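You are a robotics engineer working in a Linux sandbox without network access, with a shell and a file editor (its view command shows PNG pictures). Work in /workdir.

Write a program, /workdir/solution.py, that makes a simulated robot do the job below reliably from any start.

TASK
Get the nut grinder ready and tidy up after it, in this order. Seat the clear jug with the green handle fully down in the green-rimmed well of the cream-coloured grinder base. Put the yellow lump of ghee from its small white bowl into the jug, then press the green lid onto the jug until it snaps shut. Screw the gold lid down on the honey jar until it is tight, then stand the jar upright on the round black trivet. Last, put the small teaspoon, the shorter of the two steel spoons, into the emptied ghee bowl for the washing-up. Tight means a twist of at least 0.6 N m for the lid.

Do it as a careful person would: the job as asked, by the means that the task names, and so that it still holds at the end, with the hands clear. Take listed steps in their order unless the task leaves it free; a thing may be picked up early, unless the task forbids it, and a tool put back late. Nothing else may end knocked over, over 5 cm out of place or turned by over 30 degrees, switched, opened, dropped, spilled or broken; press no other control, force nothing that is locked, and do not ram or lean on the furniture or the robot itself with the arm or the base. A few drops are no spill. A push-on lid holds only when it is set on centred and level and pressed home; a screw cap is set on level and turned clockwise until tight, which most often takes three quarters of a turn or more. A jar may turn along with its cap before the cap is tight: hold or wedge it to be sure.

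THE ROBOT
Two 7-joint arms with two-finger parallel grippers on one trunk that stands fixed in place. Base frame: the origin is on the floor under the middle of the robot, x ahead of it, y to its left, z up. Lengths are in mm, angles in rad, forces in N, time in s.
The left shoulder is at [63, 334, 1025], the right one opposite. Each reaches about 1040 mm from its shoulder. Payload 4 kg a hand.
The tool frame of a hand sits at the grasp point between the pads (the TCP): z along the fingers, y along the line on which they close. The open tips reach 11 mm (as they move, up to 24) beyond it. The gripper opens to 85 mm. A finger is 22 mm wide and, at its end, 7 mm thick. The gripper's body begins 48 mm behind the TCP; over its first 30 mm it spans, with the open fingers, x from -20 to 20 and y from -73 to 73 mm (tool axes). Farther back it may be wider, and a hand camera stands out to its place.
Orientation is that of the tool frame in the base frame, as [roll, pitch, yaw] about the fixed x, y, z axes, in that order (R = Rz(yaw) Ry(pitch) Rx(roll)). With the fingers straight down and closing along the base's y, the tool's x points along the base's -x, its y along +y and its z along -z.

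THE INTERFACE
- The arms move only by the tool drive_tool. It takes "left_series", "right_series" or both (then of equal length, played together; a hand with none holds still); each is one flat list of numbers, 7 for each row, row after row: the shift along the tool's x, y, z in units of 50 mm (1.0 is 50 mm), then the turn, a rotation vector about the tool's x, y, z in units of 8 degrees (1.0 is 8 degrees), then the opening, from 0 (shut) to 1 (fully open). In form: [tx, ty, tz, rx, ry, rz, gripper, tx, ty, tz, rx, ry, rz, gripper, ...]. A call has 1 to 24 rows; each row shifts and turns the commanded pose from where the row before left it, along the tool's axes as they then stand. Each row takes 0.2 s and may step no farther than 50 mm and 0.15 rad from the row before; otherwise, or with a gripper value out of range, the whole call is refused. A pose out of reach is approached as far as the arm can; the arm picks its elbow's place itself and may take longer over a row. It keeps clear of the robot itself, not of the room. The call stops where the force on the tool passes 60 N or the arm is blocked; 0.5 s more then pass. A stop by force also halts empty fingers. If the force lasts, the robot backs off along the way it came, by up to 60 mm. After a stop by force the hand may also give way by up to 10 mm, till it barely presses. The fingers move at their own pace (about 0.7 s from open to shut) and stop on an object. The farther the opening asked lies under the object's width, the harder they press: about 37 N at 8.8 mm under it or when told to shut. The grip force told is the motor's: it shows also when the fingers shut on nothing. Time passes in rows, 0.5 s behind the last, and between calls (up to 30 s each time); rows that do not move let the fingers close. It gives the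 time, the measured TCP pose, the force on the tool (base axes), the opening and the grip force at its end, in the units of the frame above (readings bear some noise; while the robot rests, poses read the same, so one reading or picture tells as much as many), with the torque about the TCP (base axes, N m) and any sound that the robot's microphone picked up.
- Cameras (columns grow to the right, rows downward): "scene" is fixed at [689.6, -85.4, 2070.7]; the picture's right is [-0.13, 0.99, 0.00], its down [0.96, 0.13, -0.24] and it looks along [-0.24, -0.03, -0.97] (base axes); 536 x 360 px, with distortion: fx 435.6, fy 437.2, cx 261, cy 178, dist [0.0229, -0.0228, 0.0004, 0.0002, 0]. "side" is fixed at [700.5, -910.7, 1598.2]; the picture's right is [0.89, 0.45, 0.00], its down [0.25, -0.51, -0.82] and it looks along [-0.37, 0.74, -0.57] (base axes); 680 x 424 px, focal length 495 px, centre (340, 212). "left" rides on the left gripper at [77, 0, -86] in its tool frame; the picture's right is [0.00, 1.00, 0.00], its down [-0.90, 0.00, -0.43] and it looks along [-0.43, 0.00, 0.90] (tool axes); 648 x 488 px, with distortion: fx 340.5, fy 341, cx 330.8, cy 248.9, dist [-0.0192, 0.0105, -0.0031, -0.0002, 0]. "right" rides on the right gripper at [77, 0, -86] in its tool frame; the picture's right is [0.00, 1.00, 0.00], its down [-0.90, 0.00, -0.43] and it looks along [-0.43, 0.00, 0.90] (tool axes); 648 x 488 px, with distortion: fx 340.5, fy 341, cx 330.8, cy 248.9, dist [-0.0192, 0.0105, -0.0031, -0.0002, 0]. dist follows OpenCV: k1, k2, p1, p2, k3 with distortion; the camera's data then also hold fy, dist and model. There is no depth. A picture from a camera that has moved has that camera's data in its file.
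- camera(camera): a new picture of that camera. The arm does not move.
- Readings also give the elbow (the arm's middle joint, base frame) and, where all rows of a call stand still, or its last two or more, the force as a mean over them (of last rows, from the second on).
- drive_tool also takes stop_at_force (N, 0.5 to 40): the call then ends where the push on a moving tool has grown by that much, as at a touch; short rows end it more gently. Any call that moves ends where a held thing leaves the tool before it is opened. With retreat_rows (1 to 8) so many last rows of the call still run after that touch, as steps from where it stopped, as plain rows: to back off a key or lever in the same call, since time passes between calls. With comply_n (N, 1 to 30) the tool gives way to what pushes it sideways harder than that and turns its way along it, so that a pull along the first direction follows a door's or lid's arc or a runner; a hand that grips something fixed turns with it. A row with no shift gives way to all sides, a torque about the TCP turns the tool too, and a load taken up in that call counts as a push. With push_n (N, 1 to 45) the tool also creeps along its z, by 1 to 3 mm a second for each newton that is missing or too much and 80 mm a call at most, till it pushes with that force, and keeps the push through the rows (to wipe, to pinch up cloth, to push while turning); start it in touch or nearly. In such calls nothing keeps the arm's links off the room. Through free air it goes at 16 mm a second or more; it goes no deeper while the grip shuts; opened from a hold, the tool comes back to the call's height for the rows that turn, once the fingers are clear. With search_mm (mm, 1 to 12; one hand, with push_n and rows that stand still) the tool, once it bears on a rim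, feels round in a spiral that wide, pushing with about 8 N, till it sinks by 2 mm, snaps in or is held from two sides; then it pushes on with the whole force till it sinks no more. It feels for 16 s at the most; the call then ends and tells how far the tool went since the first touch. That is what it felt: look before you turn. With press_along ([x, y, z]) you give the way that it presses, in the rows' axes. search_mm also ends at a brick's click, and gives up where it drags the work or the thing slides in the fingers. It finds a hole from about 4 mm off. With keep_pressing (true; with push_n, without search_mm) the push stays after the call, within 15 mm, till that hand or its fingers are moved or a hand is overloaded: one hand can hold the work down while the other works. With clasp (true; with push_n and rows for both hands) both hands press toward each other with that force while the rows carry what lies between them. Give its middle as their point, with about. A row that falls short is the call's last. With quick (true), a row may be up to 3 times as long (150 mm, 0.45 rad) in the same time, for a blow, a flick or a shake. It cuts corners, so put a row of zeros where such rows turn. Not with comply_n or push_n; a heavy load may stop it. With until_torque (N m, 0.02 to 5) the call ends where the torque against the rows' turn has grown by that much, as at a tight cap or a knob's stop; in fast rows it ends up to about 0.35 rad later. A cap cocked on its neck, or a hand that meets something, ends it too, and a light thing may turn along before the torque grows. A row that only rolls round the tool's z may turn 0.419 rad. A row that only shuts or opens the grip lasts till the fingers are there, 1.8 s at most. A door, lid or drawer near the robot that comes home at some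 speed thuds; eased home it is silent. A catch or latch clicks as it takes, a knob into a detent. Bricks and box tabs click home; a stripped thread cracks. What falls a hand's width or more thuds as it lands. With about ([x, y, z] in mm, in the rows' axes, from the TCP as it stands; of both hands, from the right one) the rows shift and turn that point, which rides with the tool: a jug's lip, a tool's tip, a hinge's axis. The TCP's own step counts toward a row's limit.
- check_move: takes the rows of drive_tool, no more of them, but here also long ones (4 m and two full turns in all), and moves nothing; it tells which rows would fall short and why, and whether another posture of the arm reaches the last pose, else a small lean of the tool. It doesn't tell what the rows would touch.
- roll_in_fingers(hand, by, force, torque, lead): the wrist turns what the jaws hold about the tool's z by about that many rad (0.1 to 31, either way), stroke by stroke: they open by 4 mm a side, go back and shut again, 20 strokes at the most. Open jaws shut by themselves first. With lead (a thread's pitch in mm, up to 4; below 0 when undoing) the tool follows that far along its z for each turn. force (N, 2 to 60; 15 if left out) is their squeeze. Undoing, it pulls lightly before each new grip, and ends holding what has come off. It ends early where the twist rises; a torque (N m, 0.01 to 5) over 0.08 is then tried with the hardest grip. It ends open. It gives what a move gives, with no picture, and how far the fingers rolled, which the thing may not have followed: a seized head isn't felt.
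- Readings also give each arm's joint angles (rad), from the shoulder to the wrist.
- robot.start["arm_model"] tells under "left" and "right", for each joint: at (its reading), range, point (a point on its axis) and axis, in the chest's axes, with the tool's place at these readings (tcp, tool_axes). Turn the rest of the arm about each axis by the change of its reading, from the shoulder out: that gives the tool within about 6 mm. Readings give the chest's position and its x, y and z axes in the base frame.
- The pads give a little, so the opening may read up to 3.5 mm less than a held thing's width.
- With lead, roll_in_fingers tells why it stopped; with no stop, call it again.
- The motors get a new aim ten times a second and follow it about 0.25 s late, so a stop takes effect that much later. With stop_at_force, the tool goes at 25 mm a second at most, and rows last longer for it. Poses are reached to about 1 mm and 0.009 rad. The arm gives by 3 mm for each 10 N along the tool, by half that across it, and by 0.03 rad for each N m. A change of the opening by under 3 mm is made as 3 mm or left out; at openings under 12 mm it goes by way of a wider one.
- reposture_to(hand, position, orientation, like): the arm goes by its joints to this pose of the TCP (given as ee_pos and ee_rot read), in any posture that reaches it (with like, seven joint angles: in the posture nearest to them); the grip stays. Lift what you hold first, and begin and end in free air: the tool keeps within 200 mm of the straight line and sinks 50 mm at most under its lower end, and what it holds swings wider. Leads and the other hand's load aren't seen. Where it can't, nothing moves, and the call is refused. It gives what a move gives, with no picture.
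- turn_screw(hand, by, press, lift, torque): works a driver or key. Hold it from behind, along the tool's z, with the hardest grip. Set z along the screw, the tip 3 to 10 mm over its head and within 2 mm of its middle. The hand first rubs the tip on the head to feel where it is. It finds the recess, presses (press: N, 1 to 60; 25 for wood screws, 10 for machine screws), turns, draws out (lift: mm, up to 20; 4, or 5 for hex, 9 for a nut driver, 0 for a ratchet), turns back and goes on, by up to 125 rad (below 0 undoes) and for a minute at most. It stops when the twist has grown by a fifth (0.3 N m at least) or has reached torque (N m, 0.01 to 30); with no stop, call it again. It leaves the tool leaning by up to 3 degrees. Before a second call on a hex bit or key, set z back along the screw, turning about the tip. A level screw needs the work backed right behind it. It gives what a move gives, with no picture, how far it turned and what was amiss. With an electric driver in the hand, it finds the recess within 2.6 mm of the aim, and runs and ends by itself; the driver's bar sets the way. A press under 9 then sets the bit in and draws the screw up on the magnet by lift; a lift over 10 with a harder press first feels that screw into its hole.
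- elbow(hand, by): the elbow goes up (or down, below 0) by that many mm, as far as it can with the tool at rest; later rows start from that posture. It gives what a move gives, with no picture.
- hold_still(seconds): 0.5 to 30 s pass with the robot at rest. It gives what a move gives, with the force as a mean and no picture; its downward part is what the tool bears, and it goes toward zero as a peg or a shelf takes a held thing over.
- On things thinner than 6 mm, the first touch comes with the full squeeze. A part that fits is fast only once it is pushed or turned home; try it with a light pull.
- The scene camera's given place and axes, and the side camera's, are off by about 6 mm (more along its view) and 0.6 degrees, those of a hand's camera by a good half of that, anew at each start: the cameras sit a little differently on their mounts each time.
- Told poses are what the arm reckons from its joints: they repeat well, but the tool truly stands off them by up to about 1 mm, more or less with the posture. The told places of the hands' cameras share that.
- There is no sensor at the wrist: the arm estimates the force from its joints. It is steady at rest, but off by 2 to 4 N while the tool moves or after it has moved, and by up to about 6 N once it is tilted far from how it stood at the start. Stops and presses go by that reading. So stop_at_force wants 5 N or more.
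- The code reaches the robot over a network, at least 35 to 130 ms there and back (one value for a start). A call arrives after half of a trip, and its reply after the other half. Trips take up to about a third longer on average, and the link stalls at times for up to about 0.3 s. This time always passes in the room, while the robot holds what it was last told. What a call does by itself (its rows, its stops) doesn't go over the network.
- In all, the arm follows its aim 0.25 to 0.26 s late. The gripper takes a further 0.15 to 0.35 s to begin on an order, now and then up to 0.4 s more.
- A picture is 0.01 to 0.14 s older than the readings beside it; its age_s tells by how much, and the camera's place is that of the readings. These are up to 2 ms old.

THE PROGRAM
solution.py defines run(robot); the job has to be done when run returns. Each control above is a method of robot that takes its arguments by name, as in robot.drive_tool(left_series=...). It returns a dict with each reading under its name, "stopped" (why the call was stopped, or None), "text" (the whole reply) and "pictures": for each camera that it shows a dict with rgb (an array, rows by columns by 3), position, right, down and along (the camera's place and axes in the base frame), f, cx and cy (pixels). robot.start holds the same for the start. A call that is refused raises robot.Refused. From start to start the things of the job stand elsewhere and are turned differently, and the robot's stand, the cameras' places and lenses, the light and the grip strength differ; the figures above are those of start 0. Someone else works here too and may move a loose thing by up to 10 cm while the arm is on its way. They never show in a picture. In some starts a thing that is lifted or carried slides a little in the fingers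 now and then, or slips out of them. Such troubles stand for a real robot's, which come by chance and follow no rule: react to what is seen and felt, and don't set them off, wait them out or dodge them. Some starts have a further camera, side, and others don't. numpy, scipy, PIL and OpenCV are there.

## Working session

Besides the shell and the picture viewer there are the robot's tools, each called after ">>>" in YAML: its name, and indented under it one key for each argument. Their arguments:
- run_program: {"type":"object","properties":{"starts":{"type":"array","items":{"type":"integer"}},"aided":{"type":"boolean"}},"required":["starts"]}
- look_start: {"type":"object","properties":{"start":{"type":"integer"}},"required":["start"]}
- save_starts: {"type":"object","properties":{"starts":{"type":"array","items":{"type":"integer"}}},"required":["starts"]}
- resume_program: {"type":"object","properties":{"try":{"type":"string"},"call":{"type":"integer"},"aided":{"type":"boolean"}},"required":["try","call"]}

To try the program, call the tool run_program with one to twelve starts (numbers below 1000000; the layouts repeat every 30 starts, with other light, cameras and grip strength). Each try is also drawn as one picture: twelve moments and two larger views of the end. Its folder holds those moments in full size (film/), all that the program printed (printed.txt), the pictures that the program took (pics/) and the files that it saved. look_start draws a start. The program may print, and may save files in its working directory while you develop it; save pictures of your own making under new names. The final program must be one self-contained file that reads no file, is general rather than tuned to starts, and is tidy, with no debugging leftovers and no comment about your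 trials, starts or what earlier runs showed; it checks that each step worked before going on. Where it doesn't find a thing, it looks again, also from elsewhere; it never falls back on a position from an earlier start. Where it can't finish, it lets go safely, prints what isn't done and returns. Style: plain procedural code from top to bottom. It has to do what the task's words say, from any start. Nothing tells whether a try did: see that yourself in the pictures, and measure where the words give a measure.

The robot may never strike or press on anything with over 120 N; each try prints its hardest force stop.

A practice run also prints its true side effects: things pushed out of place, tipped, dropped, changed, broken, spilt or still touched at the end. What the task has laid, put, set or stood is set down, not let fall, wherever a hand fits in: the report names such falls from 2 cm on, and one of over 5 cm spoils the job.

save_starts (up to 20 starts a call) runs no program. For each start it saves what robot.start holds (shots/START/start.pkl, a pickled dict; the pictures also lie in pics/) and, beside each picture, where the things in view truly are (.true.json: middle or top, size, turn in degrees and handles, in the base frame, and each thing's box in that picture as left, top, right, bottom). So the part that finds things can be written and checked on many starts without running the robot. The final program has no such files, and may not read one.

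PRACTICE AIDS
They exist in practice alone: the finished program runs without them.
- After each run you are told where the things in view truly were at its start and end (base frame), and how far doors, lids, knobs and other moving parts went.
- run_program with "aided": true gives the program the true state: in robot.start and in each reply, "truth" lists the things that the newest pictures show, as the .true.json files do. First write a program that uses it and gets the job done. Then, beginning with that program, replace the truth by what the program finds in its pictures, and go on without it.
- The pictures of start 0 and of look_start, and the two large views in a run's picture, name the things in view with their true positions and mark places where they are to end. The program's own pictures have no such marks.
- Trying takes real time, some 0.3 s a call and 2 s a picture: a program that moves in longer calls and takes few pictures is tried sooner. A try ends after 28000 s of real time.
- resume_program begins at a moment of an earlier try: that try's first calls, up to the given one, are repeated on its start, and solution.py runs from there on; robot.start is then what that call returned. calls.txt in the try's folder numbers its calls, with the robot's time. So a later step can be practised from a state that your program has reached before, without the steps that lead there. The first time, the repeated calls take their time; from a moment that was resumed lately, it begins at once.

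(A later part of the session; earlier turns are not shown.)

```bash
def edge_layers(image, faint):
    """Cosine and sine of twice the direction across the edges, fading where they are faint, and a layer of ones."""
    down, right = (cv2.Sobel(image, -1, *order) / 8 for order in ((0, 1), (1, 0)))
    strength = (down ** 2 + right ** 2).sum(-1) + faint ** 2
    return np.dstack([(down ** 2 - right ** 2).sum(-1), 2 * (down * right).sum(-1), strength]) / strength[..., None]


def edge_field(views, points, step):
    """The edge layers at a level grid of points, summed over the views."""
    total = 0
    for view in views:
        pixels_per_step = step * view["f"][0] / norm(points - view["at"], axis=-1)
        total += np.nan_to_num(edge_layers(sample(view, "log", points), 0.1 * np.minimum(pixels_per_step, 1.0)))
    return total.astype(np.float32)


def colour_field(views, points, colour):
    """A colour at the points, summed over the views, and the count of views that see each."""
    values = np.array([sample(view, colour, points) for view in views])
    return np.dstack([np.nansum(values, 0), np.isfinite(values).sum(0)]).astype(np.float32)


def gather(field, kernels):
    """Mean of a field under its kernels. Its last layer counts the views; what is little seen counts little."""
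    sums = [cv2.filter2D(field[..., k], -1, kernel.astype(np.float32), borderType=cv2.BORDER_CONSTANT)
            for k, kernel in enumerate(kernels)]
    return sum(sums[:-1]) / np.maximum(sums[-1], 0.35 * sums[-1] + 0.45 * kernels[-1].sum())


def round_score(views, name, cells, step, foot):
    """How well a round thing fits the views, for each cell as its middle."""
    rings = THINGS[name]["rings"]
    score = 0
    for height in sorted({h for h, _ in rings}):
        radii = [r for h, r in rings if h == height]
        offset = grid(np.zeros(2), max(radii) + 2 * step, step)
        band = sum(np.maximum(1 - abs(norm(offset, axis=-1) - r) / step, 0) for r in radii)
        twice = 2 * np.arctan2(offset[..., 1], offset[..., 0])
        field = edge_field(views, at(cells, TABLE + foot + height), step)
        score += gather(field, [band * np.cos(twice), band * np.sin(twice), band]) * len(radii) / len(rings)
    for height, inner, outer, colour, weight in THINGS[name]["patches"]:
        radius = norm(grid(np.zeros(2), outer, step), axis=-1)
        band = (radius >= inner) & (radius <= outer)
        score += weight * gather(colour_field(views, at(cells, TABLE + foot + height), colour), [band, band])
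    return score


def handle_of(views, centre, foot):
    """Direction of the jug's green handle, and how plainly it shows."""
    points = at(centre + unit(np.arange(360))[:, None] * np.arange(68, 92, 2)[:, None], TABLE + foot + 93)
    green, seen = colour_field(views, points, "green").sum(1).T
    bar = sum(np.roll(green / np.maximum(seen, 6), k) for k in range(-3, 4)) / 7
    score = bar - np.maximum(np.roll(bar, 12), np.roll(bar, -12))
    return float(score.argmax()), score.max()


def spoon_kernels(turn, step, size):
    """Kernels for a spoon with its head along turn: three for its outline, and two for its contrast."""
    outline = size * np.concatenate([SPOON, SPOON[-2:0:-1] * [1, -1]]) @ np.array([unit(turn), unit(turn + 90)])
    n = int(80 * size / step)
    body = cv2.fillPoly(np.zeros((6 * n + 3, 6 * n + 3), np.uint8),
                        [np.round(3 * outline[:, ::-1] / step + 3 * n + 1).astype(np.int32)], 1)
    depth = cv2.distanceTransform(body, cv2.DIST_L2, 5) - cv2.distanceTransform(1 - body, cv2.DIST_L2, 5)
    depth = blur(depth, 2)[1::3, 1::3] * step / 3
    twice = 2 * np.arctan2(*np.gradient(depth)[::-1])
    edge = np.maximum(1 - abs(depth) / step, 0)
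    inside, beside = (part / part.sum() for part in (depth > 0.5, abs(depth + 6) < 2.5))
    lone_edge = edge - 0.7 * edge.sum() * beside
    return [lone_edge * np.cos(twice), lone_edge * np.sin(twice), edge], [inside - beside, inside]


def spoon_score(views, cells, step, turns, size=1.0):
    """How well a spoon fits the views, for each cell as its middle, and with which of the turns."""
    points = at(cells, TABLE + 11 * size)
    edges, steel = edge_field(views, points, step), colour_field(views, points, "steel")
    best, best_turn = np.full(cells.shape[:2], -9.0), np.zeros(cells.shape[:2])
    for turn in turns:
        outline, contrast = spoon_kernels(turn, step, size)
        score = gather(edges, outline) + 0.6 * gather(steel, contrast)
        best_turn[score > best] = turn
        best = np.maximum(best, score)
    return best, best_turn


def refine(views, guess, half):
    """The fit of a thing within a few mm of a guess. A fit holds name, xy, foot, turn and score."""
    name, foot, turn = guess["name"], guess["foot"], guess["turn"]
    cells = grid(guess["xy"], half + 84, 0.7)
    inner = (slice(120, -120),) * 2
    if name == "teaspoon":
        score, turns = (layer[inner] for layer in spoon_score(views, cells, 0.7, turn + np.arange(-3, 4)))
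        turn = turns.flat[score.argmax()]
    else:
        score = round_score(views, name, cells, 0.7, foot)[inner]
    xy, score = cells[inner][0, 0] + 0.7 * peak(score), score.max()
    if name == "jug":
        turn, plain = handle_of(views, xy, foot)
        score += 0.5 * plain
    return {"name": name, "xy": xy, "foot": foot, "turn": turn, "score": score}


def is_lookalike(views, fit):
    """Whether a fit of the ghee is in truth the gold lid, or one of the teaspoon the long spoon."""
    if fit["name"] == "ghee":
        return refine(views, {**fit, "name": "gold lid"}, 8)["score"] > 1.1
    if fit["name"] == "teaspoon":
        longer, _ = spoon_score(views, grid(fit["xy"], 135, 1.0), 1.0, fit["turn"] + np.arange(-4, 5, 2), LONG_SPOON)
        return longer[110:-110, 110:-110].max() > fit["score"]
    return False


def best_fit(views, name, centre, half):
    """The best fit of a thing within half of centre along x and y."""
    step = 1.5 if name == "teaspoon" else 2.0
    cells = grid(centre, half + 84, step)
    guesses = []
    for foot in THINGS[name]["feet"]:
        if name == "teaspoon":
            score, turns = spoon_score(views, cells, step, np.arange(0, 360, 4))
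        else:
            score, turns = round_score(views, name, cells, step, foot), np.zeros(cells.shape[:2])
        score[(abs(cells - centre) > half).any(-1)] = -9
        tops = np.flatnonzero(score == cv2.dilate(score, np.ones((15, 15))))
        for k in tops[np.argsort(-score.flat[tops])[:25]]:
            xy = cells.reshape(-1, 2)[k]
            handle = 0.5 * handle_of(views, xy, foot)[1] if name == "jug" else 0
            guesses.append({"name": name, "xy": xy, "foot": foot, "turn": turns.flat[k], "score": score.flat[k] + handle})
    fits = [refine(views, guess, 5) for guess in sorted(guesses, key=lambda guess: -guess["score"])[:4]]
    for fit in sorted(fits, key=lambda fit: -fit["score"]):
        if not is_lookalike(views, fit):
            return fit
    return {**fits[0], "xy": np.array(centre), "score": 0.0}


def held_jug(view, foot, axes):
    """The middle of the held jug's foot and its axes in the tool's frame, from those that it was taken with.

    It may have slid along the fingers or turned about their closing line since.
    """
    view = {**view, "edges": edge_layers(blur(view["log"], 1.0), 0.12)}
    rings = [(h, r, unit(np.linspace(0, 360, int(30 + 1.5 * r), endpoint=False)))
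             for h, r in THINGS["jug"]["rings"] + [(28, 6), (3, 56.5)]]
    points = foot + np.concatenate([at(r * spokes, h) for h, r, spokes in rings]) @ axes.T
    along = np.concatenate([at(spokes[:, ::-1] * [-1, 1], 0) for _, _, spokes in rings]) @ axes.T
    p, R = view["tool"]
    best = np.array([0.0, 0.0, 8.0, 0.0])
    for spans in ([4, 1, 10, 12], [1.5, 1, 2, 3], [0.5, 0.5, 0.6, 1]):
        steps = [span * np.linspace(-1, 1, n) for span, n in zip(spans, (7, 3, 13, 17))]
        tries = best + np.stack(np.meshgrid(*steps), -1).reshape(-1, 4)
        turns = (R @ rotvec(np.radians(tries[:, 3:]) * [0, 1, 0])).transpose(0, 2, 1)
        places = p + (tries[:, :3] @ R.T)[:, None] + points @ turns
        tangent = project(view, places + 0.2 * along @ turns) - project(view, places)
        twice = 2 * np.arctan2(-tangent[..., 1], tangent[..., 0])
        edges = sample(view, "edges", places)
        match = edges[..., 0] * np.cos(twice) + edges[..., 1] * np.sin(twice)
        seen = np.isfinite(match).sum(1)
        score = np.nansum(match, 1) / np.maximum(seen, seen.mean() + 1)
        best = tries[score.argmax()]
    if score.max() < 0.28:
        raise Setback("the jug does not sit in the fingers as it should")
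    tilt = rotvec([0, np.radians(best[3]), 0])
    return best[:3] + tilt @ foot, tilt @ axes


def rim_misfit(change, view, sight, middle, axes, radius):
    middle = middle + change[:3]
    return norm(on_plane(view, sight, middle, rotvec([*change[3:], 0]) @ axes[:, 2]) - middle, axis=1) - radius


def held_lid(view, foot, axes):
    """The middle of the held green lid's foot and its axes in the tool's frame, from those that it was taken with."""
    height, radius = THINGS["green lid"]["rings"][0]
    p, R = view["tool"]
    middle, axes = p + R @ (foot + height * axes[:, 2]), R @ axes
    rows = np.arange(180)
    for reach in (14, 6, 3):
        spokes = at(unit(2.0 * rows), 0)[:, None] @ axes.T
        points = middle + spokes * np.arange(radius - reach, radius + reach, 0.25)[:, None]
        tone = cv2.GaussianBlur(np.exp(sample(view, "log", points)), (7, 3), 1.2)
        slope = np.nan_to_num(norm(np.gradient(tone, axis=1), axis=-1))
        edge = slope.argmax(1)
        good = (sample(view, "green", points - 2.5 * spokes)[rows, edge] > 0.5) & (slope[rows, edge] > 2)
        if good.sum() < 40:
            raise Setback("the green lid does not sit in the fingers as it should")
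        change = least_squares(rim_misfit, np.zeros(5), loss="cauchy", f_scale=reach / 10, x_scale=[1, 1, 1, 0.02, 0.02],
                               args=(view, points[rows, edge][good] - view["at"], middle, axes, radius)).x
        middle, axes = middle + change[:3], rotvec([*change[3:], 0]) @ axes
    return R.T @ (middle - height * axes[:, 2] - p), R.T @ axes


# --------------------------------------------------------------------------------------------------------- moving

def note(reply):
    """Keeps the readings and the sounds of a reply."""
    S.update({key: value for key, value in reply.items() if key.startswith(("left_", "right_"))})
    S["heard"] += "".join(line for line in reply.get("text", "").splitlines() if line.startswith("heard"))
    return reply


def pose(hand):
    return np.array(S[hand + "_ee_pos"], float), Rotation.from_euler("xyz", S[hand + "_ee_rot"]).as_matrix()


def outward(hand, p):
    return angle(p[:2] - SHOULDER[hand][:2])


def orient(heading, lean=(0.0, 0.0)):
    """The tool's axes with its camera toward heading, and its fingers swung from straight down by the vector lean."""
    return rotvec(np.radians([lean[1], -lean[0], 0.0])) @ about_z(heading) @ DOWNWARD


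def heading_and_lean(R):
    level = norm(R[:2, 2])
    lean = np.degrees(np.arctan2(level, -R[2, 2])) * R[:2, 2] / max(level, 1e-9)
    return angle(orient(0, lean).T @ R[:, 0] * [1, -1, -1]), lean


def wrist_of(p, R):
    return p - 309.5 * R[:, 2]


def reaches(hand, p, R):
    return norm(wrist_of(p, R) - SHOULDER[hand]) < 715


def within_reach(hand, p, R):
    """The tool's axes, leaning outward as far as the arm needs it to get to p."""
    heading, lean = heading_and_lean(R)
    for extra in range(60):
        R = orient(heading, lean + extra * unit(outward(hand, p)))
        if reaches(hand, p, R):
            break
    return R


def rows_to(hand, p1, R1, step, turn):
    """Rows from the commanded pose to another, turning the way round that the wrist allows."""
    p0, R0 = p, R = S["aim"][hand]
    (heading0, lean0), (heading1, lean1) = heading_and_lean(R0), heading_and_lean(R1)
    out0, out1 = outward(hand, p0), outward(hand, p1)
    swing = wrap(heading1 - out1) - wrap(heading0 - out0) + wrap(out1 - out0)
    count = max(1, int(np.ceil(max(norm(p1 - p0) / step, (abs(swing) + norm(lean1 - lean0)) / turn))))
    rows = []
    for share in np.arange(1, count + 1) / count:
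        q, Q = p0 + share * (p1 - p0), orient(heading0 + share * swing, lean0 + share * (lean1 - lean0))
        rows.append([*(R.T @ (q - p) / 50), *(R.T @ turn_between(R, Q) / np.radians(8)), S["opening"][hand] / 85])
        p, R = q, Q
    return rows


def drive(hand, rows, **options):
    for first in range(0, len(rows), 24):
        series = [float(x) for row in rows[first:first + 24] for x in row]
        reply = note(S["robot"].drive_tool(**{hand + "_series": series}, **options))
        if reply["stopped"]:
            S["aim"] = {each: pose(each) for each in SHOULDER}
            break
    return reply


def move(hand, p, R=None, step=45.0, turn=8.05, touch=None):
    """Moves the tool to a pose. With touch (N) it ends at a contact, and tells whether there was one."""
    p0, R0 = S["aim"][hand]
    R = R0 if R is None else R
    reply = drive(hand, rows_to(hand, p, R, step, turn), **({"stop_at_force": touch} if touch else {}))
    p1, R1 = pose(hand)
    stopped = reply["stopped"]
    if stopped and touch and "row's line" in stopped:
        way = (p - p0) / norm(p - p0)
        S["aim"][hand] = (p0 + way * ((p1 - p0) @ way), R)
        return True
    if stopped:
        raise (Slipped if "left the tool" in stopped else Setback)(stopped)
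    twist = turn_between(R, R1)
    if "out of reach" in reply["text"] and (norm(p1 - p) > 8 or norm(twist) > 0.1):
        S["aim"][hand] = (p1, R1)
        raise Setback(f"the {hand} arm fell short")
    # In free air the readings keep the reckoning of the commanded pose from drifting.
    trust = 0.25 if norm(p1 - p) < 2 and norm(S[hand + "_force"]) < 3 else 0.0
    S["aim"][hand] = (p + trust * (p1 - p), rotvec(trust * twist) @ R)
    return False


def shift(hand, by, **options):
    return move(hand, S["aim"][hand][0] + by, **options)


def grip(hand, opening):
    S["opening"][hand] = opening
    drive(hand, [[0, 0, 0, 0, 0, 0, opening / 85]])


def rise(hand, z=HIGH, step=45.0):
    p, R = S["aim"][hand]
    if p[2] < z - 3:
        move(hand, at(p, z), within_reach(hand, at(p, z), R), step)


def travel(hand, p, R, z=HIGH, step=45.0):
    """Goes up to the height z, across, and down to a pose."""
    if norm((p - S["aim"][hand][0])[:2]) > 12:
        rise(hand, z, step)
        if p[2] < z - 3:
            move(hand, at(p, z), within_reach(hand, at(p, z), R), step)
    move(hand, p, R, step)


def take_posture(hand, p, R, sideways=False):
    """Goes by the joints to a pose, with the elbow up and the wrist bent for working downward or sideways."""
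    out = np.radians(outward(hand, wrist_of(p, R)))
    first = out if hand == "right" else -out
    like = [first, 0.1, 0, 1.3, 0, 1.7, 0]
    if sideways:
        like = [first, 0.5, 0, 2.2, out - np.radians(heading_and_lean(R)[0]), -1.4, 0]
    note(S["robot"].reposture_to(hand=hand, position=p.tolist(), like=[float(x) for x in like],
                                 orientation=Rotation.from_matrix(R).as_euler("xyz").tolist()))
    S["aim"][hand] = (p, R)
    if norm(pose(hand)[0] - p) > 3:
        S["aim"][hand] = pose(hand)
        raise Setback(f"the {hand} arm did not get into its posture")


def park(hand):
    """Takes the hand out to its side, and leaves the arm in its plain posture."""
    p = SHOULDER[hand] * [1, 1.4, 1] + [290, 0, 175]
    R = orient(outward(hand, p))
    rise(hand)
    if S[hand + "_joint angles"][5] > 0 and norm(S["aim"][hand][0] - p) > 5:
        move(hand, p, R)
    if S[hand + "_joint angles"][5] < 0 or abs(S[hand + "_joint angles"][2]) > 0.5:
        take_posture(hand, p, R)


# -------------------------------------------------------------------------------------------------------- looking

def take_view(hand):
    picture = note(S["robot"].camera(camera=hand))["pictures"][hand]
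    return make_view(picture, pose(hand), S[hand + "_grip_width"], S["seat"].get(hand, np.zeros(6)))


def view_from(hand, xy, R):
    rise(hand)
    if hand not in S["taken"]:
        S["opening"][hand] = 85
    move(hand, at(xy, EYE) - R @ CAMERA, R)
    return take_view(hand)


def look(hand, xy, spin=0.0, lean=None):
    """A view from straight above a place, or from as near to that as the arm reaches."""
    out = outward(hand, xy)
    if lean is None:
        lean = np.clip((norm(xy - SHOULDER[hand][:2]) - 240) / 7, 0, 12 if hand in S["taken"] else 20)
    for back in range(0, 300, 3):
        eye, R = xy - back * unit(out), orient(out + spin, (lean + back / 6) * unit(out))
        if reaches(hand, at(eye, EYE) - R @ CAMERA, R):
            break
    return view_from(hand, eye, R)


def survey():
    """Looks over the whole counter with both hands. The first time, it also finds how their cameras sit."""
    S["survey"] = []
    for hand, side in (("right", -1), ("left", 1)):
        park(OTHER[hand])
        views = [look(hand, np.array([x, side * y]), side * spin, lean) for x, y, spin, lean in
                 [(480, 420, 0, 15), (640, 290, 0, 20), (540, 210, 75, 12),
                  (540, 30, 0, 30), (420, 60, 0, 15), (430, 230, -75, 12)]]
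        if hand not in S["seat"]:
            S["seat"][hand] = find_seat(views, np.array([520.0, side * 200.0]))
        S["survey"] += [reseated(view, S["seat"][hand]) for view in views]


def search(name):
    """Notes where the latest survey shows a thing. Bowls are alike, so the ghee's is sought only near its place."""
    region = (S["place"]["bowl"], 110) if name == "bowl" else COUNTER
    S["place"][name] = best_fit(S["survey"], "jar" if name == "honey" else name, *region)["xy"]


def follow(hand, name):
    """The fit of a thing at or near its last place as seen from straight above, with that view; or None."""
    xy = S["place"][name]
    for _ in range(3):
        view = look(hand, xy)
        fit = best_fit([view], name, xy, 110)
        if norm(fit["xy"] - xy) < 15:
            if fit["score"] < THINGS[name]["sure"]:
                return None
            S["place"][name] = fit["xy"]
            return {**fit, "view": view}
        xy = fit["xy"]
    return None


def locate(hand, name):
    """The fit of a thing, for which the whole counter is looked over again if it is not near its last place."""
    if name not in S["place"]:
        search(name)
    park(OTHER[hand])
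    fit = follow(hand, name)
    if fit is None:
        survey()
        search(name)
        park(OTHER[hand])
        fit = follow(hand, name)
    if fit is None:
        raise Setback(f"the {name} is not to be seen")
    return fit


def confirm(hand, fit):
    """Makes sure that a thing is still where it was found."""
    least, offset = THINGS[fit["name"]]["close"]
    now = refine([take_view(hand)], fit, 7)
    if now["score"] < least or norm(now["xy"] - fit["xy"]) > offset:
        raise Setback(f"the {fit['name']} is no longer where it was")


def watch(hand, name, heading):
    """The place of a thing over which the other hand stands, checked by a slanted look along heading."""
    xy = S["place"][name]
    view = view_from(hand, xy - 190 * unit(heading), orient(heading, 35 * unit(heading)))
    if refine([view], {"name": name, "xy": xy, "foot": 0, "turn": 0}, 4)["score"] < 0.6 * THINGS[name]["sure"]:
        fit = best_fit([view], name, xy, 110)
        if fit["score"] > 0.7 * THINGS[name]["sure"]:
            S["place"][name] = fit["xy"]
    return S["place"][name]


# ------------------------------------------------------------------------------------------------------- handling

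def clearance(p, R, opening):
    """How far the hand keeps from the tall things that are known."""
    parts = [(x, side * y, z) for side in (1, -1) for x, y, z in
             [(11, opening / 2 + 13, 10), (-11, opening / 2 + 13, 10), (20, opening / 2 + 34, -40),
              (-20, opening / 2 + 34, -40), (-55, 16, -83), (96, 14, -84), (82, 45, -137)]]
    body = 46 * unit(np.arange(0, 360, 45))
    points = p + np.concatenate([parts, at(body, -80), at(body, -170)]) @ R.T
    return min(np.maximum(norm(points[:, :2] - xy, axis=1) - radius, points[:, 2] - TABLE - top).min()
               for xy, radius, top in S["tall"].values())


def best_grasp(options, opening):
    """Of options (cost, p, R, ...), the cheapest that keeps clear of tall things and has not been barred before."""
    costs = []
    for cost, p, R, *_ in options:
        barred = sum(norm(p - q) < 25 and norm(turn_between(R, Q)) < 0.3 for q, Q in S["barred"])
        costs.append(cost + 20 * max(0, 12 - clearance(p, R, opening)) + 200 * barred)
    return options[int(np.argmin(costs))][1:]


def upright_grasp(hand, p, opening):
    """The tool's axes for taking a round thing at p from above."""
    options = [(abs(spin), p, within_reach(hand, p + 55 * UP, orient(outward(hand, p) + spin)))
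               for spin in range(-135, 136, 15)]
    return best_grasp(options, opening)[1]


def reach_down(hand, fit, p, R, opening, slack):
    """Lowers the open fingers round a thing. They may touch down up to slack before the pose."""
    S["opening"][hand] = opening
    travel(hand, p + 55 * UP, R)
    confirm(hand, fit)
    if move(hand, p, step=5, touch=6):
        if pose(hand)[0][2] > p[2] + slack:
            S["barred"].append((p, R))
            raise Setback(f"something bars the way to the {fit['name']}")
        shift(hand, UP)
    confirm(hand, fit)


def remember_grasp(hand, carry):
    """Notes how to put back what the hand is about to take: the pose, the opening and the height to carry it at."""
    S["taken"][hand] = (*S["aim"][hand], S["opening"][hand], carry)


def take(hand, fit, width, carry=HIGH):
    """Shuts the fingers on a thing of a known width. Gives the middle of its foot and its axes in the tool's frame."""
    remember_grasp(hand, carry)
    grip(hand, 0)
    if not width[0] < S[hand + "_grip_width"] < width[1]:
        raise Setback(f"the fingers missed the {fit['name']}")
    p, R = pose(hand)
    return R.T @ (at(fit["xy"], TABLE + fit["foot"]) - p), R.T


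def release(hand, opening):
    S["taken"].pop(hand, None)
    grip(hand, opening)


def withdraw(hand):
    p, R = S["aim"][hand]
    if p[2] < HIGH - 30:
        p = p - 60 * R[:, 2]
        move(hand, p, within_reach(hand, p, R), step=20)


def levelled(R, axes):
    """The tool's axes turned the least way that makes a held thing stand upright."""
    up = R @ axes[:, 2]
    return rotvec(np.cross(up, UP)) @ R


def lower_into(hand, foot, R, xy, floor, rim, hop, touch):
    """Sets a held thing's foot down at the height floor. If it lands on the rim, it tries by hops to each side."""
    for offset in [(0, 0), *hop * unit(np.arange(0, 360, 60)), *2 * hop * unit(np.arange(15, 360, 45))]:
        p = at(xy + offset, TABLE + floor) - R @ foot
        move(hand, p + (rim + 6) * UP, R, step=10)
        if not move(hand, p - 12 * UP, step=2, touch=touch):
            raise Setback("there is nothing underneath to set it on")
        if pose(hand)[0][2] < p[2] + 0.55 * rim:
            return
        move(hand, p + (rim + 6) * UP, step=10)
    raise Setback("it does not go in")


def recover():
    """Sets down what the hands hold where it was taken from, and takes them out of the way."""
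    for hand in ("right", "left"):
        try:
            if hand in S["taken"] and S[hand + "_finger_force"] > 1 and S[hand + "_grip_width"] > 1.2:
                p, R, opening, carry = S["taken"][hand]
                if norm(pose(hand)[0] - p) > 4:
                    travel(hand, p + 12 * UP, R, carry, step=20)
                    move(hand, p - 3 * UP, step=2, touch=5)
                grip(hand, opening)
            S["taken"].pop(hand, None)
            withdraw(hand)
            park(hand)
        except (Setback, S["robot"].Refused) as trouble:
            print(f"While clearing the {hand} hand: {trouble}")


# ------------------------------------------------------------------------------------------------------ the steps

def note_seated(jug):
    S["tall"]["jug"] = (jug["xy"], 68, 212)
    S["tall"]["handle"] = (jug["xy"] + 84 * unit(jug["turn"]), 18, 175)


def seat_jug():
    """Pinches the jug's wall and lowers it into the well, with its handle toward the robot."""
    if "well" not in S["place"]:
        locate("right", "well")
    jug = locate("right", "jug")
    if jug["foot"] == IN_WELL and norm(jug["xy"] - S["place"]["well"]) < 6:
        note_seated(jug)
        return True
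    if jug["foot"] == 0:
        locate("right", "well")
    well = S["place"]["well"]
    S["tall"]["grinder"] = (well, 78, 90)
    options = []
    for spot in jug["turn"] + np.arange(60, 301, 15):
        p = at(jug["xy"] + 60 * unit(spot), TABLE + jug["foot"] + 98)
        for heading in (spot + 90, spot - 90):
            for swing in np.array([165, 180, 195]) - jug["turn"]:
                before, after = wrap(heading - outward("right", p)), wrap(heading + swing - outward("right", well))
                cost = max(abs(before), abs(after)) + 0.2 * abs(before - after)
                options.append((cost, p, orient(heading, -3 * unit(spot)), swing))
    p, R, swing = best_grasp(options, 32)
    reach_down("right", jug, p, R, 32, slack=2)
    carry = TABLE + 218
    foot, axes = take("right", jug, (1.5, 6), carry)
    rise("right", min(p[2] + 25, carry), step=10)
    rise("right", carry, step=20)
    R = about_z(swing) @ R
    move("right", at(well - (R @ foot)[:2], carry), R, step=25, turn=6)
    foot, axes = held_jug(take_view("right"), foot, axes)
    lower_into("right", foot, levelled(R, axes), well, IN_WELL, rim=14, hop=3, touch=7)
    release("right", 25)
    withdraw("right")
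    S["place"]["jug"] = well
    return False


def carry_ghee(p, R, step, touch=None):
    """Moves with the ghee, closing the fingers further whenever it yields to them."""
    while True:
        try:
            return move("left", p, R, step, touch=touch)
        except Slipped:
            grip("left", max(S["opening"]["left"] - 4, 20))
            if S["left_finger_force"] < 1:
                raise


def add_ghee():
    """Takes the ghee with a light grip, and lets it go as deep in the jug as the hand fits."""
    jug = locate("left", "jug")
    if area_of(jug["view"], "yellow", jug["xy"], 58, IN_WELL + 30) > 250:
        return True
    ghee = locate("left", "ghee")
    in_bowl = best_fit([ghee["view"]], "bowl", ghee["xy"], 35)["score"] > 0.9
    opening = 58 if in_bowl else 72
    p = at(ghee["xy"], TABLE + 30)
    reach_down("left", ghee, p, upright_grasp("left", p, opening), opening, slack=45)
    S["place"].setdefault("bowl", ghee["xy"])
    remember_grasp("left", TABLE + 240)
    p, R = S["aim"]["left"]
    for width in np.arange(opening - 3.5, 25, -3.3):
        grip("left", width)
        if 49 < width < 56:
            p = p - 2 * UP
            try:
                move("left", p, R)
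            except Slipped:
                pass
        if width < 46 and S["left_finger_force"] > 2.8:
            break
    else:
        raise Setback("the fingers missed the ghee")
    carry_ghee(p + 45 * UP, R, 10)
    carry_ghee(at(p, TABLE + 240), within_reach("left", at(p, TABLE + 240), R), 25)
    out = outward("left", jug["xy"])
    p = at(jug["xy"], TABLE + 240)
    carry_ghee(p, within_reach("left", p, orient(out, 12 * unit(out))), 25)
    confirm("left", jug)
    p = at(p, TABLE + 188)
    R = within_reach("left", p, orient(out))
    carry_ghee(p, R, 15)
    carry_ghee(p - 25 * UP, R, 5, touch=5)
    release("left", 55)
    grip("left", 35)
    rise("left", step=20)
    return False


def close_jug():
    """Sets the green lid on the jug, level and centred, and presses until it snaps."""
    lid = locate("right", "green lid")
    on_jug = lid["foot"] >= ON_JUG and norm(lid["xy"] - S["place"]["jug"]) < 3
    if on_jug and "snap" in S["heard"]:
        return True
    if lid["foot"] == 0:
        note_seated(locate("right", "jug"))
    jug = S["place"]["jug"]
    # With the fingertips down on the lid, its round knob cannot roll between the pads.
    p = at(lid["xy"], TABLE + lid["foot"] + 29)
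    R = upright_grasp("right", p, 44)
    reach_down("right", lid, p, R, 44, slack=14)
    carry = TABLE + 245
    foot, axes = take("right", lid, (28, 37), carry)
    S["heard"] = ""
    if not (on_jug and lid["foot"] == ON_JUG):
        rise("right", min(p[2] + 30, carry), step=10)
        R = about_z(outward("right", jug) - outward("right", p)) @ R
        travel("right", at(jug - (R @ foot)[:2], carry), R, carry, step=25)
        foot, axes = held_lid(take_view("right"), foot, axes)
        lower_into("right", foot, levelled(R, axes), jug, ON_JUG + 1, rim=8, hop=1.2, touch=10)
    del S["taken"]["right"]
    S["place"]["green lid"] = jug
    for _ in range(18):
        if "snap" in S["heard"] or S["right_force"][2] > 36:
            break
        shift("right", -2 * UP)
    move("right", at(S["aim"]["right"][0], pose("right")[0][2]))
    release("right", 50)
    withdraw("right")
    return False


def side_heading(xy):
    """The heading at which the left hand holds the jar from the side with its arm well bent."""
    far = norm(xy - SHOULDER["left"][:2])
    return outward("left", xy) - np.degrees(np.arccos(np.clip((far ** 2 + 291 ** 2 - 305 ** 2) / (2 * far * 291), -1, 1)))


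def from_side(heading):
    return orient(heading, 70 * unit(heading))


def take_jar(name):
    """Takes the jar from the side with the left hand, while the right camera watches its honey or its lid."""
    park("right")
    park("left")
    R = from_side(side_heading(S["place"][name]))
    p = at(S["place"][name], TABLE + 165) - 80 * R[:, 2]
    take_posture("left", p + 50 * UP, R, sideways=True)
    grip("left", 85)
    move("left", p, R, step=25)
    jar = follow("right", name)
    if jar is None:
        raise Setback("the jar is no longer where it was")
    R = from_side(side_heading(jar["xy"]))
    p = at(jar["xy"], TABLE + 47 + (ON_TRIVET if jar["foot"] > ON_JAR else 0))
    move("left", at(p, TABLE + 165) - 80 * R[:, 2], R, step=25)
    confirm("right", jar)
    for gap in (80, 40, 0):
        if move("left", p - gap * R[:, 2], step=5, touch=9):
            raise Setback("something bars the way to the jar")
        confirm("right", jar)
    take("left", jar, (64, 72), TABLE + 79)
    return jar


def carry_jar(xy, z):
    """Lifts the jar's grasp point to the height z, and takes it over a place."""
    p, R = S["aim"]["left"]
    move("left", at(p, z), step=8)
    move("left", at(xy, z), from_side(min(heading_and_lean(R)[0], side_heading(xy))), step=18, turn=4)


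def set_jar_down(z):
    p, _ = S["aim"]["left"]
    if not move("left", at(p, z - 12), step=2, touch=6) or abs(pose("left")[0][2] - z) > 9:
        raise Setback("the jar does not come to stand where it should")
    remember_grasp("left", TABLE + 79)


def twist():
    """The twist between the two hands, in N m."""
    return (S["right_moment"][2] - S["left_moment"][2]) / 2


def turn_lid(xy, start, end, most):
    """Turns the gold lid in strokes from heading start to end, by most degrees or until tight. Tells whether tight."""
    way = np.sign(start - end)
    slack = twist()
    tight = False
    while most > 0 and not tight:
        heading, p = start, at(xy, TABLE + 102)
        move("right", p + 2 * UP, orient(heading))
        grip("right", 0)
        if not 55 < S["right_grip_width"] < 62 or S["left_grip_width"] < 64:
            grip("right", 68)
            raise Setback("the fingers missed the gold lid")
        move("right", p)
        while way * (heading - end) > 0.5 and most > 0 and not tight:
            by = min(abs(heading - end), 8 if twist() - slack < 0.3 else 2)
            heading, most, p = heading - way * by, most - by, p - way * by / 100 * UP
            move("right", p, orient(heading))
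            S["screwed"] = max(S["screwed"] + way * by, 0)
            tight = way > 0 and twist() - slack > TIGHT
        grip("right", 68)
    return tight


def close_jar():
    """Sets the gold lid on the jar and screws it tight, with the left hand holding the jar."""
    trivet = locate("left", "trivet")["xy"]
    lid = locate("right", "gold lid")
    capped = lid["foot"] >= ON_JAR
    if not capped:
        S["tall"]["jar"] = (locate("right", "honey")["xy"], 37, 100)
        p = at(lid["xy"], TABLE + lid["foot"] + 21)
        R = upright_grasp("right", p, 76)
        reach_down("right", lid, p, R, 76, slack=3)
        foot, axes = take("right", lid, (55, 62))
        shift("right", 25 * UP, step=10)
    jar = take_jar("gold lid" if capped else "honey")

    # Both hands need room, away from the grinder and within the right arm's reach.
    well = S["place"]["well"]
    if norm(jar["xy"] - well) < 225 or norm(jar["xy"] - SHOULDER["right"][:2]) > 630 or jar["foot"] > ON_JAR:
        spot = well + 235 * unit(angle(trivet - well))
        carry_jar(spot, S["aim"]["left"][0][2] + 10)
        move("left", at(spot, TABLE + 57), from_side(side_heading(spot)), step=10, turn=4)
        set_jar_down(TABLE + 47)
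        jar = {**jar, "xy": spot, "foot": min(jar["foot"], ON_JAR)}
    jar = refine([look("right", jar["xy"])], jar, 8)
    if jar["score"] < THINGS[jar["name"]]["close"][0]:
        raise Setback("the jar is not in the left hand")
    xy = S["place"]["honey"] = jar["xy"]

    facing = heading_and_lean(S["aim"]["left"][1])[0]
    start, end = facing + 35, max(facing - 35, outward("right", xy) - 168)
    middle = orient((start + end) / 2)
    if capped:
        S["opening"]["right"] = 68
    p = at(xy - [0, 30], HIGH)
    move("right", p, within_reach("right", p, middle), step=25)
    move("right", at(xy, TABLE + 150), middle, step=25)
    if not capped:
        lower_into("right", foot, levelled(orient(start), axes), xy, ON_JAR + 2, rim=6.5, hop=1.8, touch=5)
        S["screwed"], S["place"]["gold lid"] = 0, xy
        release("right", 68)
    tight = turn_lid(xy, start, end, 720)
    cocked = tight and S["screwed"] < 120
    if cocked:
        turn_lid(xy, end, start, S["screwed"] + 45)
    move("right", at(xy, TABLE + 145), middle, step=15)
    if cocked or not tight:
        raise Setback("the gold lid did not take its thread")
    return True


def stand_jar():
    """Stands the jar in the middle of the trivet."""
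    if "left" not in S["taken"]:
        lid = locate("left", "gold lid")
        trivet = locate("left", "trivet")["xy"]
        if lid["foot"] == ON_JAR + ON_TRIVET and norm(lid["xy"] - trivet) < 35:
            S["tall"]["jar"] = (lid["xy"], 37, 120)
            return True
        if lid["foot"] < ON_JAR:
            raise Setback("the gold lid is off the jar")
        take_jar("gold lid")
    park("right")
    carry_jar(S["place"]["trivet"], TABLE + 79)
    trivet = watch("right", "trivet", outward("right", S["place"]["trivet"]))
    park("right")
    carry_jar(trivet, TABLE + 79)
    set_jar_down(TABLE + 47 + ON_TRIVET)
    S["place"]["gold lid"] = trivet
    release("left", 85)
    withdraw("left")
    park("left")
    return False


def over_bowl(bowl, tip):
    """The pose at which the held teaspoon's tip is at the bottom of the bowl, with its handle raised."""
    out = outward("right", bowl)
    for lean in range(35, 70):
        R = orient(out, lean * unit(out))
        p = at(bowl - 6 * unit(out), TABLE + 12) - R @ tip
        if reaches("right", p + 20 * UP, R):
            break
    return p, R


def clear_spoon():
    """Takes the teaspoon by its neck and lays it in the bowl, head first."""
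    bowl = locate("left", "bowl")
    if area_of(bowl["view"], "streaked", bowl["xy"], 45, 25) > 150:
        return True
    spoon = locate("right", "teaspoon")
    along = unit(spoon["turn"])
    neck = at(spoon["xy"] + 5 * along, TABLE + 2.5)
    options = []
    for lean in [np.zeros(2), *12 * unit(np.arange(0, 360, 45)), *24 * unit(np.arange(0, 360, 45))]:
        R = within_reach("right", neck + 80 * UP, orient(spoon["turn"] + 180, lean))
        options.append((3 * norm(lean), neck - 23 * R[:, 2], R))
    reach_down("right", spoon, *best_grasp(options, 28), 28, slack=8)
    foot, axes = take("right", spoon, (1.5, 14))
    tip = foot + axes @ at(57 * along, 9.5)
    shift("right", 30 * UP, step=10)
    p, R = over_bowl(bowl["xy"], tip)
    before = at(p[:2] - 80 * unit(outward("right", p)), HIGH)
    travel("right", before, within_reach("right", before, R), step=30)
    move("right", p + 70 * UP, within_reach("right", p + 70 * UP, R), step=20)
    p, R = over_bowl(watch("left", "bowl", -60), tip)
    move("right", p + 70 * UP, within_reach("right", p + 70 * UP, R), step=20)
    move("right", p + 20 * UP, R, step=10)
    if not move("right", p - 16 * UP, step=2, touch=5):
        raise Setback("the teaspoon did not meet the bowl")
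    release("right", 25)
    withdraw("right")
    return False


STEPS = [(seat_jug, "seat the jug in the grinder's well"),
         (add_ghee, "put the ghee into the jug"),
         (close_jug, "press the green lid onto the jug"),
         (close_jar, "screw the gold lid tight on the honey jar"),
         (stand_jar, "stand the jar on the trivet"),
         (clear_spoon, "put the teaspoon into the ghee bowl")]


def run(robot):
    S.clear()
    S.update(robot=robot, heard="", seat={}, place={}, tall={}, taken={}, barred=[], screwed=0)
    note(robot.start)
    S["aim"] = {hand: pose(hand) for hand in SHOULDER}
    S["opening"] = {hand: 85 for hand in SHOULDER}
    for number, (step, task) in enumerate(STEPS):
        for _ in range(8):
            try:
                if len(S["seat"]) < 2:
                    survey()
                if step():
                    break
            except (Setback, robot.Refused) as trouble:
                print(f"Setback while trying to {task}: {trouble}")
                recover()
        else:
            recover()
            print("Not done: " + "; ".join(task for _, task in STEPS[number:]))
            return
    recover()
    print("All done.")
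E
cat > shim.py <<'E'


# ---- development shim
import pickle
_log = open("log.txt", "w")
def print(*a):
    _log.write(" ".join(str(x) for x in a) + "\n"); _log.flush()
np.set_printoptions(suppress=True, precision=1, linewidth=200)
T = {}; D = {"n": 0, "t": 0}
TN = {'well':'grinder well','green lid':'grinder lid','gold lid':'lid','trivet':'trivet','jar':'honey jar','honey':'honey jar','jug':'grinder jug','bowl':'ghee bowl','ghee':'ghee lump','teaspoon':'teaspoon'}
def _tru(name):
    t = T.get(TN[name])
    if not t: return np.full(3, np.nan)
    c = np.array(t.get("centre", t.get("top")), float)
    if name == "jug": c[:2] -= 21.6 * unit(t["yaw"])
    return c
_note = note
def note(r):
    for t in r.get("truth") or []: T[t["name"]] = t
    D["t"] = r.get("time"); D["r"] = r
    return _note(r)
_drive = drive
def drive(hand, rows, **o):
    r = _drive(hand, rows, **o)
    extra = [l[:110] for l in r["text"].split("\n") if not l.startswith(("left_", "right_", "time", "chest", "left joints", "right joints", "truth", "head"))]
    print(f"{r['time']} {hand[0]} n{len(rows)} {r[hand+'_ee_pos']} F{r[hand+'_force']} w{r[hand+'_grip_width']} f{r[hand+'_finger_force']} tw{twist():.2f} J{np.round(r[hand+'_joint angles'],1).tolist()} {extra or ''}")
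    return r
_take_view = take_view
def take_view(hand):
    import sys
    v = _take_view(hand)
    f = sys._getframe(1); names = []
    while f and len(names) < 5: names.append(f.f_code.co_name); f = f.f_back
    tag = next((n for n in names if n in ("survey", "follow", "confirm", "watch")), names[0] if names[0] not in ("view_from",) else "look")
    pic = dict(D["r"]["pictures"][hand]); pic.update(pose=pose(hand), hand=hand, width=S[hand + "_grip_width"], truth=dict(T), seat=S["seat"].get(hand))
    D["n"] += 1
    pickle.dump(pic, open(f"{D['n']:03d}_{tag}.pkl", "wb"))
    return v
def _show(kind, f):
    print(f"  FIT {kind} #{D['n']} {f['name']} {f['xy']} foot {f['foot']} turn {f['turn']:.0f} score {f['score']:.2f} err {f['xy'] - _tru(f['name'])[:2]}")
_best_fit, _refine = best_fit, refine
def best_fit(views, *a):
    D["in"] = True; f = _best_fit(views, *a); D["in"] = False
    _show("survey" if len(views) > 1 else "look", f); return f
def refine(*a):
    f = _refine(*a)
    if not D.get("in"): _show("close", f)
    return f
def _held(fn, name):
    def g(view, foot, axes):
        f, a = fn(view, foot, axes)
        p, R = view["tool"]; t = T.get(TN[name]) or {"size": [0, 0, 0], "tilt": None}
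        print(f"  HELD {name} slid {f - foot} turned {np.degrees(turn_between(axes, a))} err {p + R @ (f + a[:, 2] * t['size'][2] / 2) - _tru(name)} tilt {t['tilt']}")
        return f, a
    return g
held_jug, held_lid = _held(held_jug, "jug"), _held(held_lid, "green lid")
_area_of = area_of
def area_of(*a):
    x = _area_of(*a); print(f"  AREA {a[1]} {x:.0f}"); return x
_take_posture = take_posture
def take_posture(hand, *a, **k):
    _take_posture(hand, *a, **k); print("  POSTURE", hand, S[hand + "_joint angles"])
def _step(fn):
    def g():
        print("=====", fn.__name__); return fn()
    return g
STEPS = [(_step(f), t) for f, t in STEPS]
E
cat > dbg.sh <<'E'
cat /workdir/dev/final.py /workdir/dev/shim.py > /workdir/solution.py
E
cat > g13.py <<'E'
import final as F, pickle, time, numpy as np
from final import *
from data import RUNS,pics,tru
np.set_printoptions(suppress=True,precision=1)
SEATS=pickle.load(open('seats.pkl','rb'))
def views(run,tag): return [dict(make_view(p,p['pose'],p['width'],SEATS[(run,p['hand'])]),truth=p['truth']) for p in pics(run,tag)]
TN = {'well':'grinder well','jug':'grinder jug','ghee':'ghee lump','green lid':'grinder lid','gold lid':'lid','trivet':'trivet','jar':'honey jar','teaspoon':'teaspoon'}
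if __name__=='__main__':
  for run in RUNS:
    V=views(run,'survey_right')+views(run,'survey_left'); s=run[-3:]; t=time.time()
    for n in TN:
        f=best_fit(V,n,*COUNTER); s+=f" | {n[:5]} {norm(f['xy']-tru(V[-1],TN[n])[:2]):.0f} {f['foot']} {f['score']:.2f}"
    print(s,f'{time.time()-t:.0f}s',flush=True)
E
timeout 570 python g13.py
```

```text
102 | well 1 0 1.66 | jug 1 0 1.02 | ghee 1 0 1.08 | green 1 0 1.49 | gold  1 0 1.32 | trive 1 0 1.07 | jar 2 0 0.62 | teasp 2 0 0.91 36s
104 | well 1 0 1.59 | jug 1 0 1.03 | ghee 3 0 1.08 | green 1 0 1.43 | gold  1 0 1.36 | trive 1 0 1.04 | jar 1 0 0.72 | teasp 2 0 1.06 35s
105 | well 1 0 1.67 | jug 1 0 1.03 | ghee 3 0 0.96 | green 1 0 1.50 | gold  1 0 1.38 | trive 1 0 1.07 | jar 1 0 0.66 | teasp 1 0 1.04 34s
107 | well 0 0 1.60 | jug 1 0 0.91 | ghee 3 0 1.11 | green 0 0 1.41 | gold  0 0 1.27 | trive 1 0 1.04 | jar 0 0 0.65 | teasp 1 0 0.98 33s
108 | well 1 0 1.69 | jug 1 0 1.03 | ghee 2 0 1.12 | green 0 0 1.55 | gold  1 0 1.35 | trive 1 0 1.03 | jar 1 0 0.66 | teasp 1 0 0.97 33s
109 | well 1 0 1.75 | jug 1 0 1.07 | ghee 3 0 1.15 | green 1 0 1.51 | gold  1 0 1.37 | trive 1 0 1.07 | jar 1 0 0.67 | teasp 2 0 0.98 32s
110 | well 0 0 1.63 | jug 1 0 0.96 | ghee 3 0 1.12 | green 1 0 1.45 | gold  1 0 1.43 | trive 1 0 1.01 | jar 1 0 0.64 | teasp 1 0 1.00 33s
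111 | well 0 0 1.62 | jug 1 0 0.99 | ghee 3 0 1.03 | green 1 0 1.37 | gold  1 0 1.38 | trive 1 0 1.11 | jar 1 0 0.64 | teasp 2 0 0.97 31s
112 | well 1 0 1.65 | jug 2 0 0.95 | ghee 3 0 1.05 | green 2 0 1.51 | gold  1 0 1.28 | trive 1 0 1.04 | jar 3 0 0.72 | teasp 2 0 1.04 32s
117 | well 0 0 1.63 | jug 1 0 1.00 | ghee 2 0 1.08 | green 0 0 1.52 | gold  1 0 1.35 | trive 1 0 1.04 | jar 1 0 0.67 | teasp 1 0 1.10 32s
119 | well 0 0 1.74 | jug 0 0 1.05 | ghee 3 0 1.13 | green 0 0 1.48 | gold  0 0 1.44 | trive 0 0 1.03 | jar 0 0 0.72 | teasp 1 0 1.00 31s
125 | well 1 0 1.75 | jug 1 0 0.99 | ghee 3 0 1.08 | green 1 0 1.52 | gold  0 0 1.26 | trive 1 0 0.98 | jar 1 0 0.76 | teasp 2 0 1.02 32s
```

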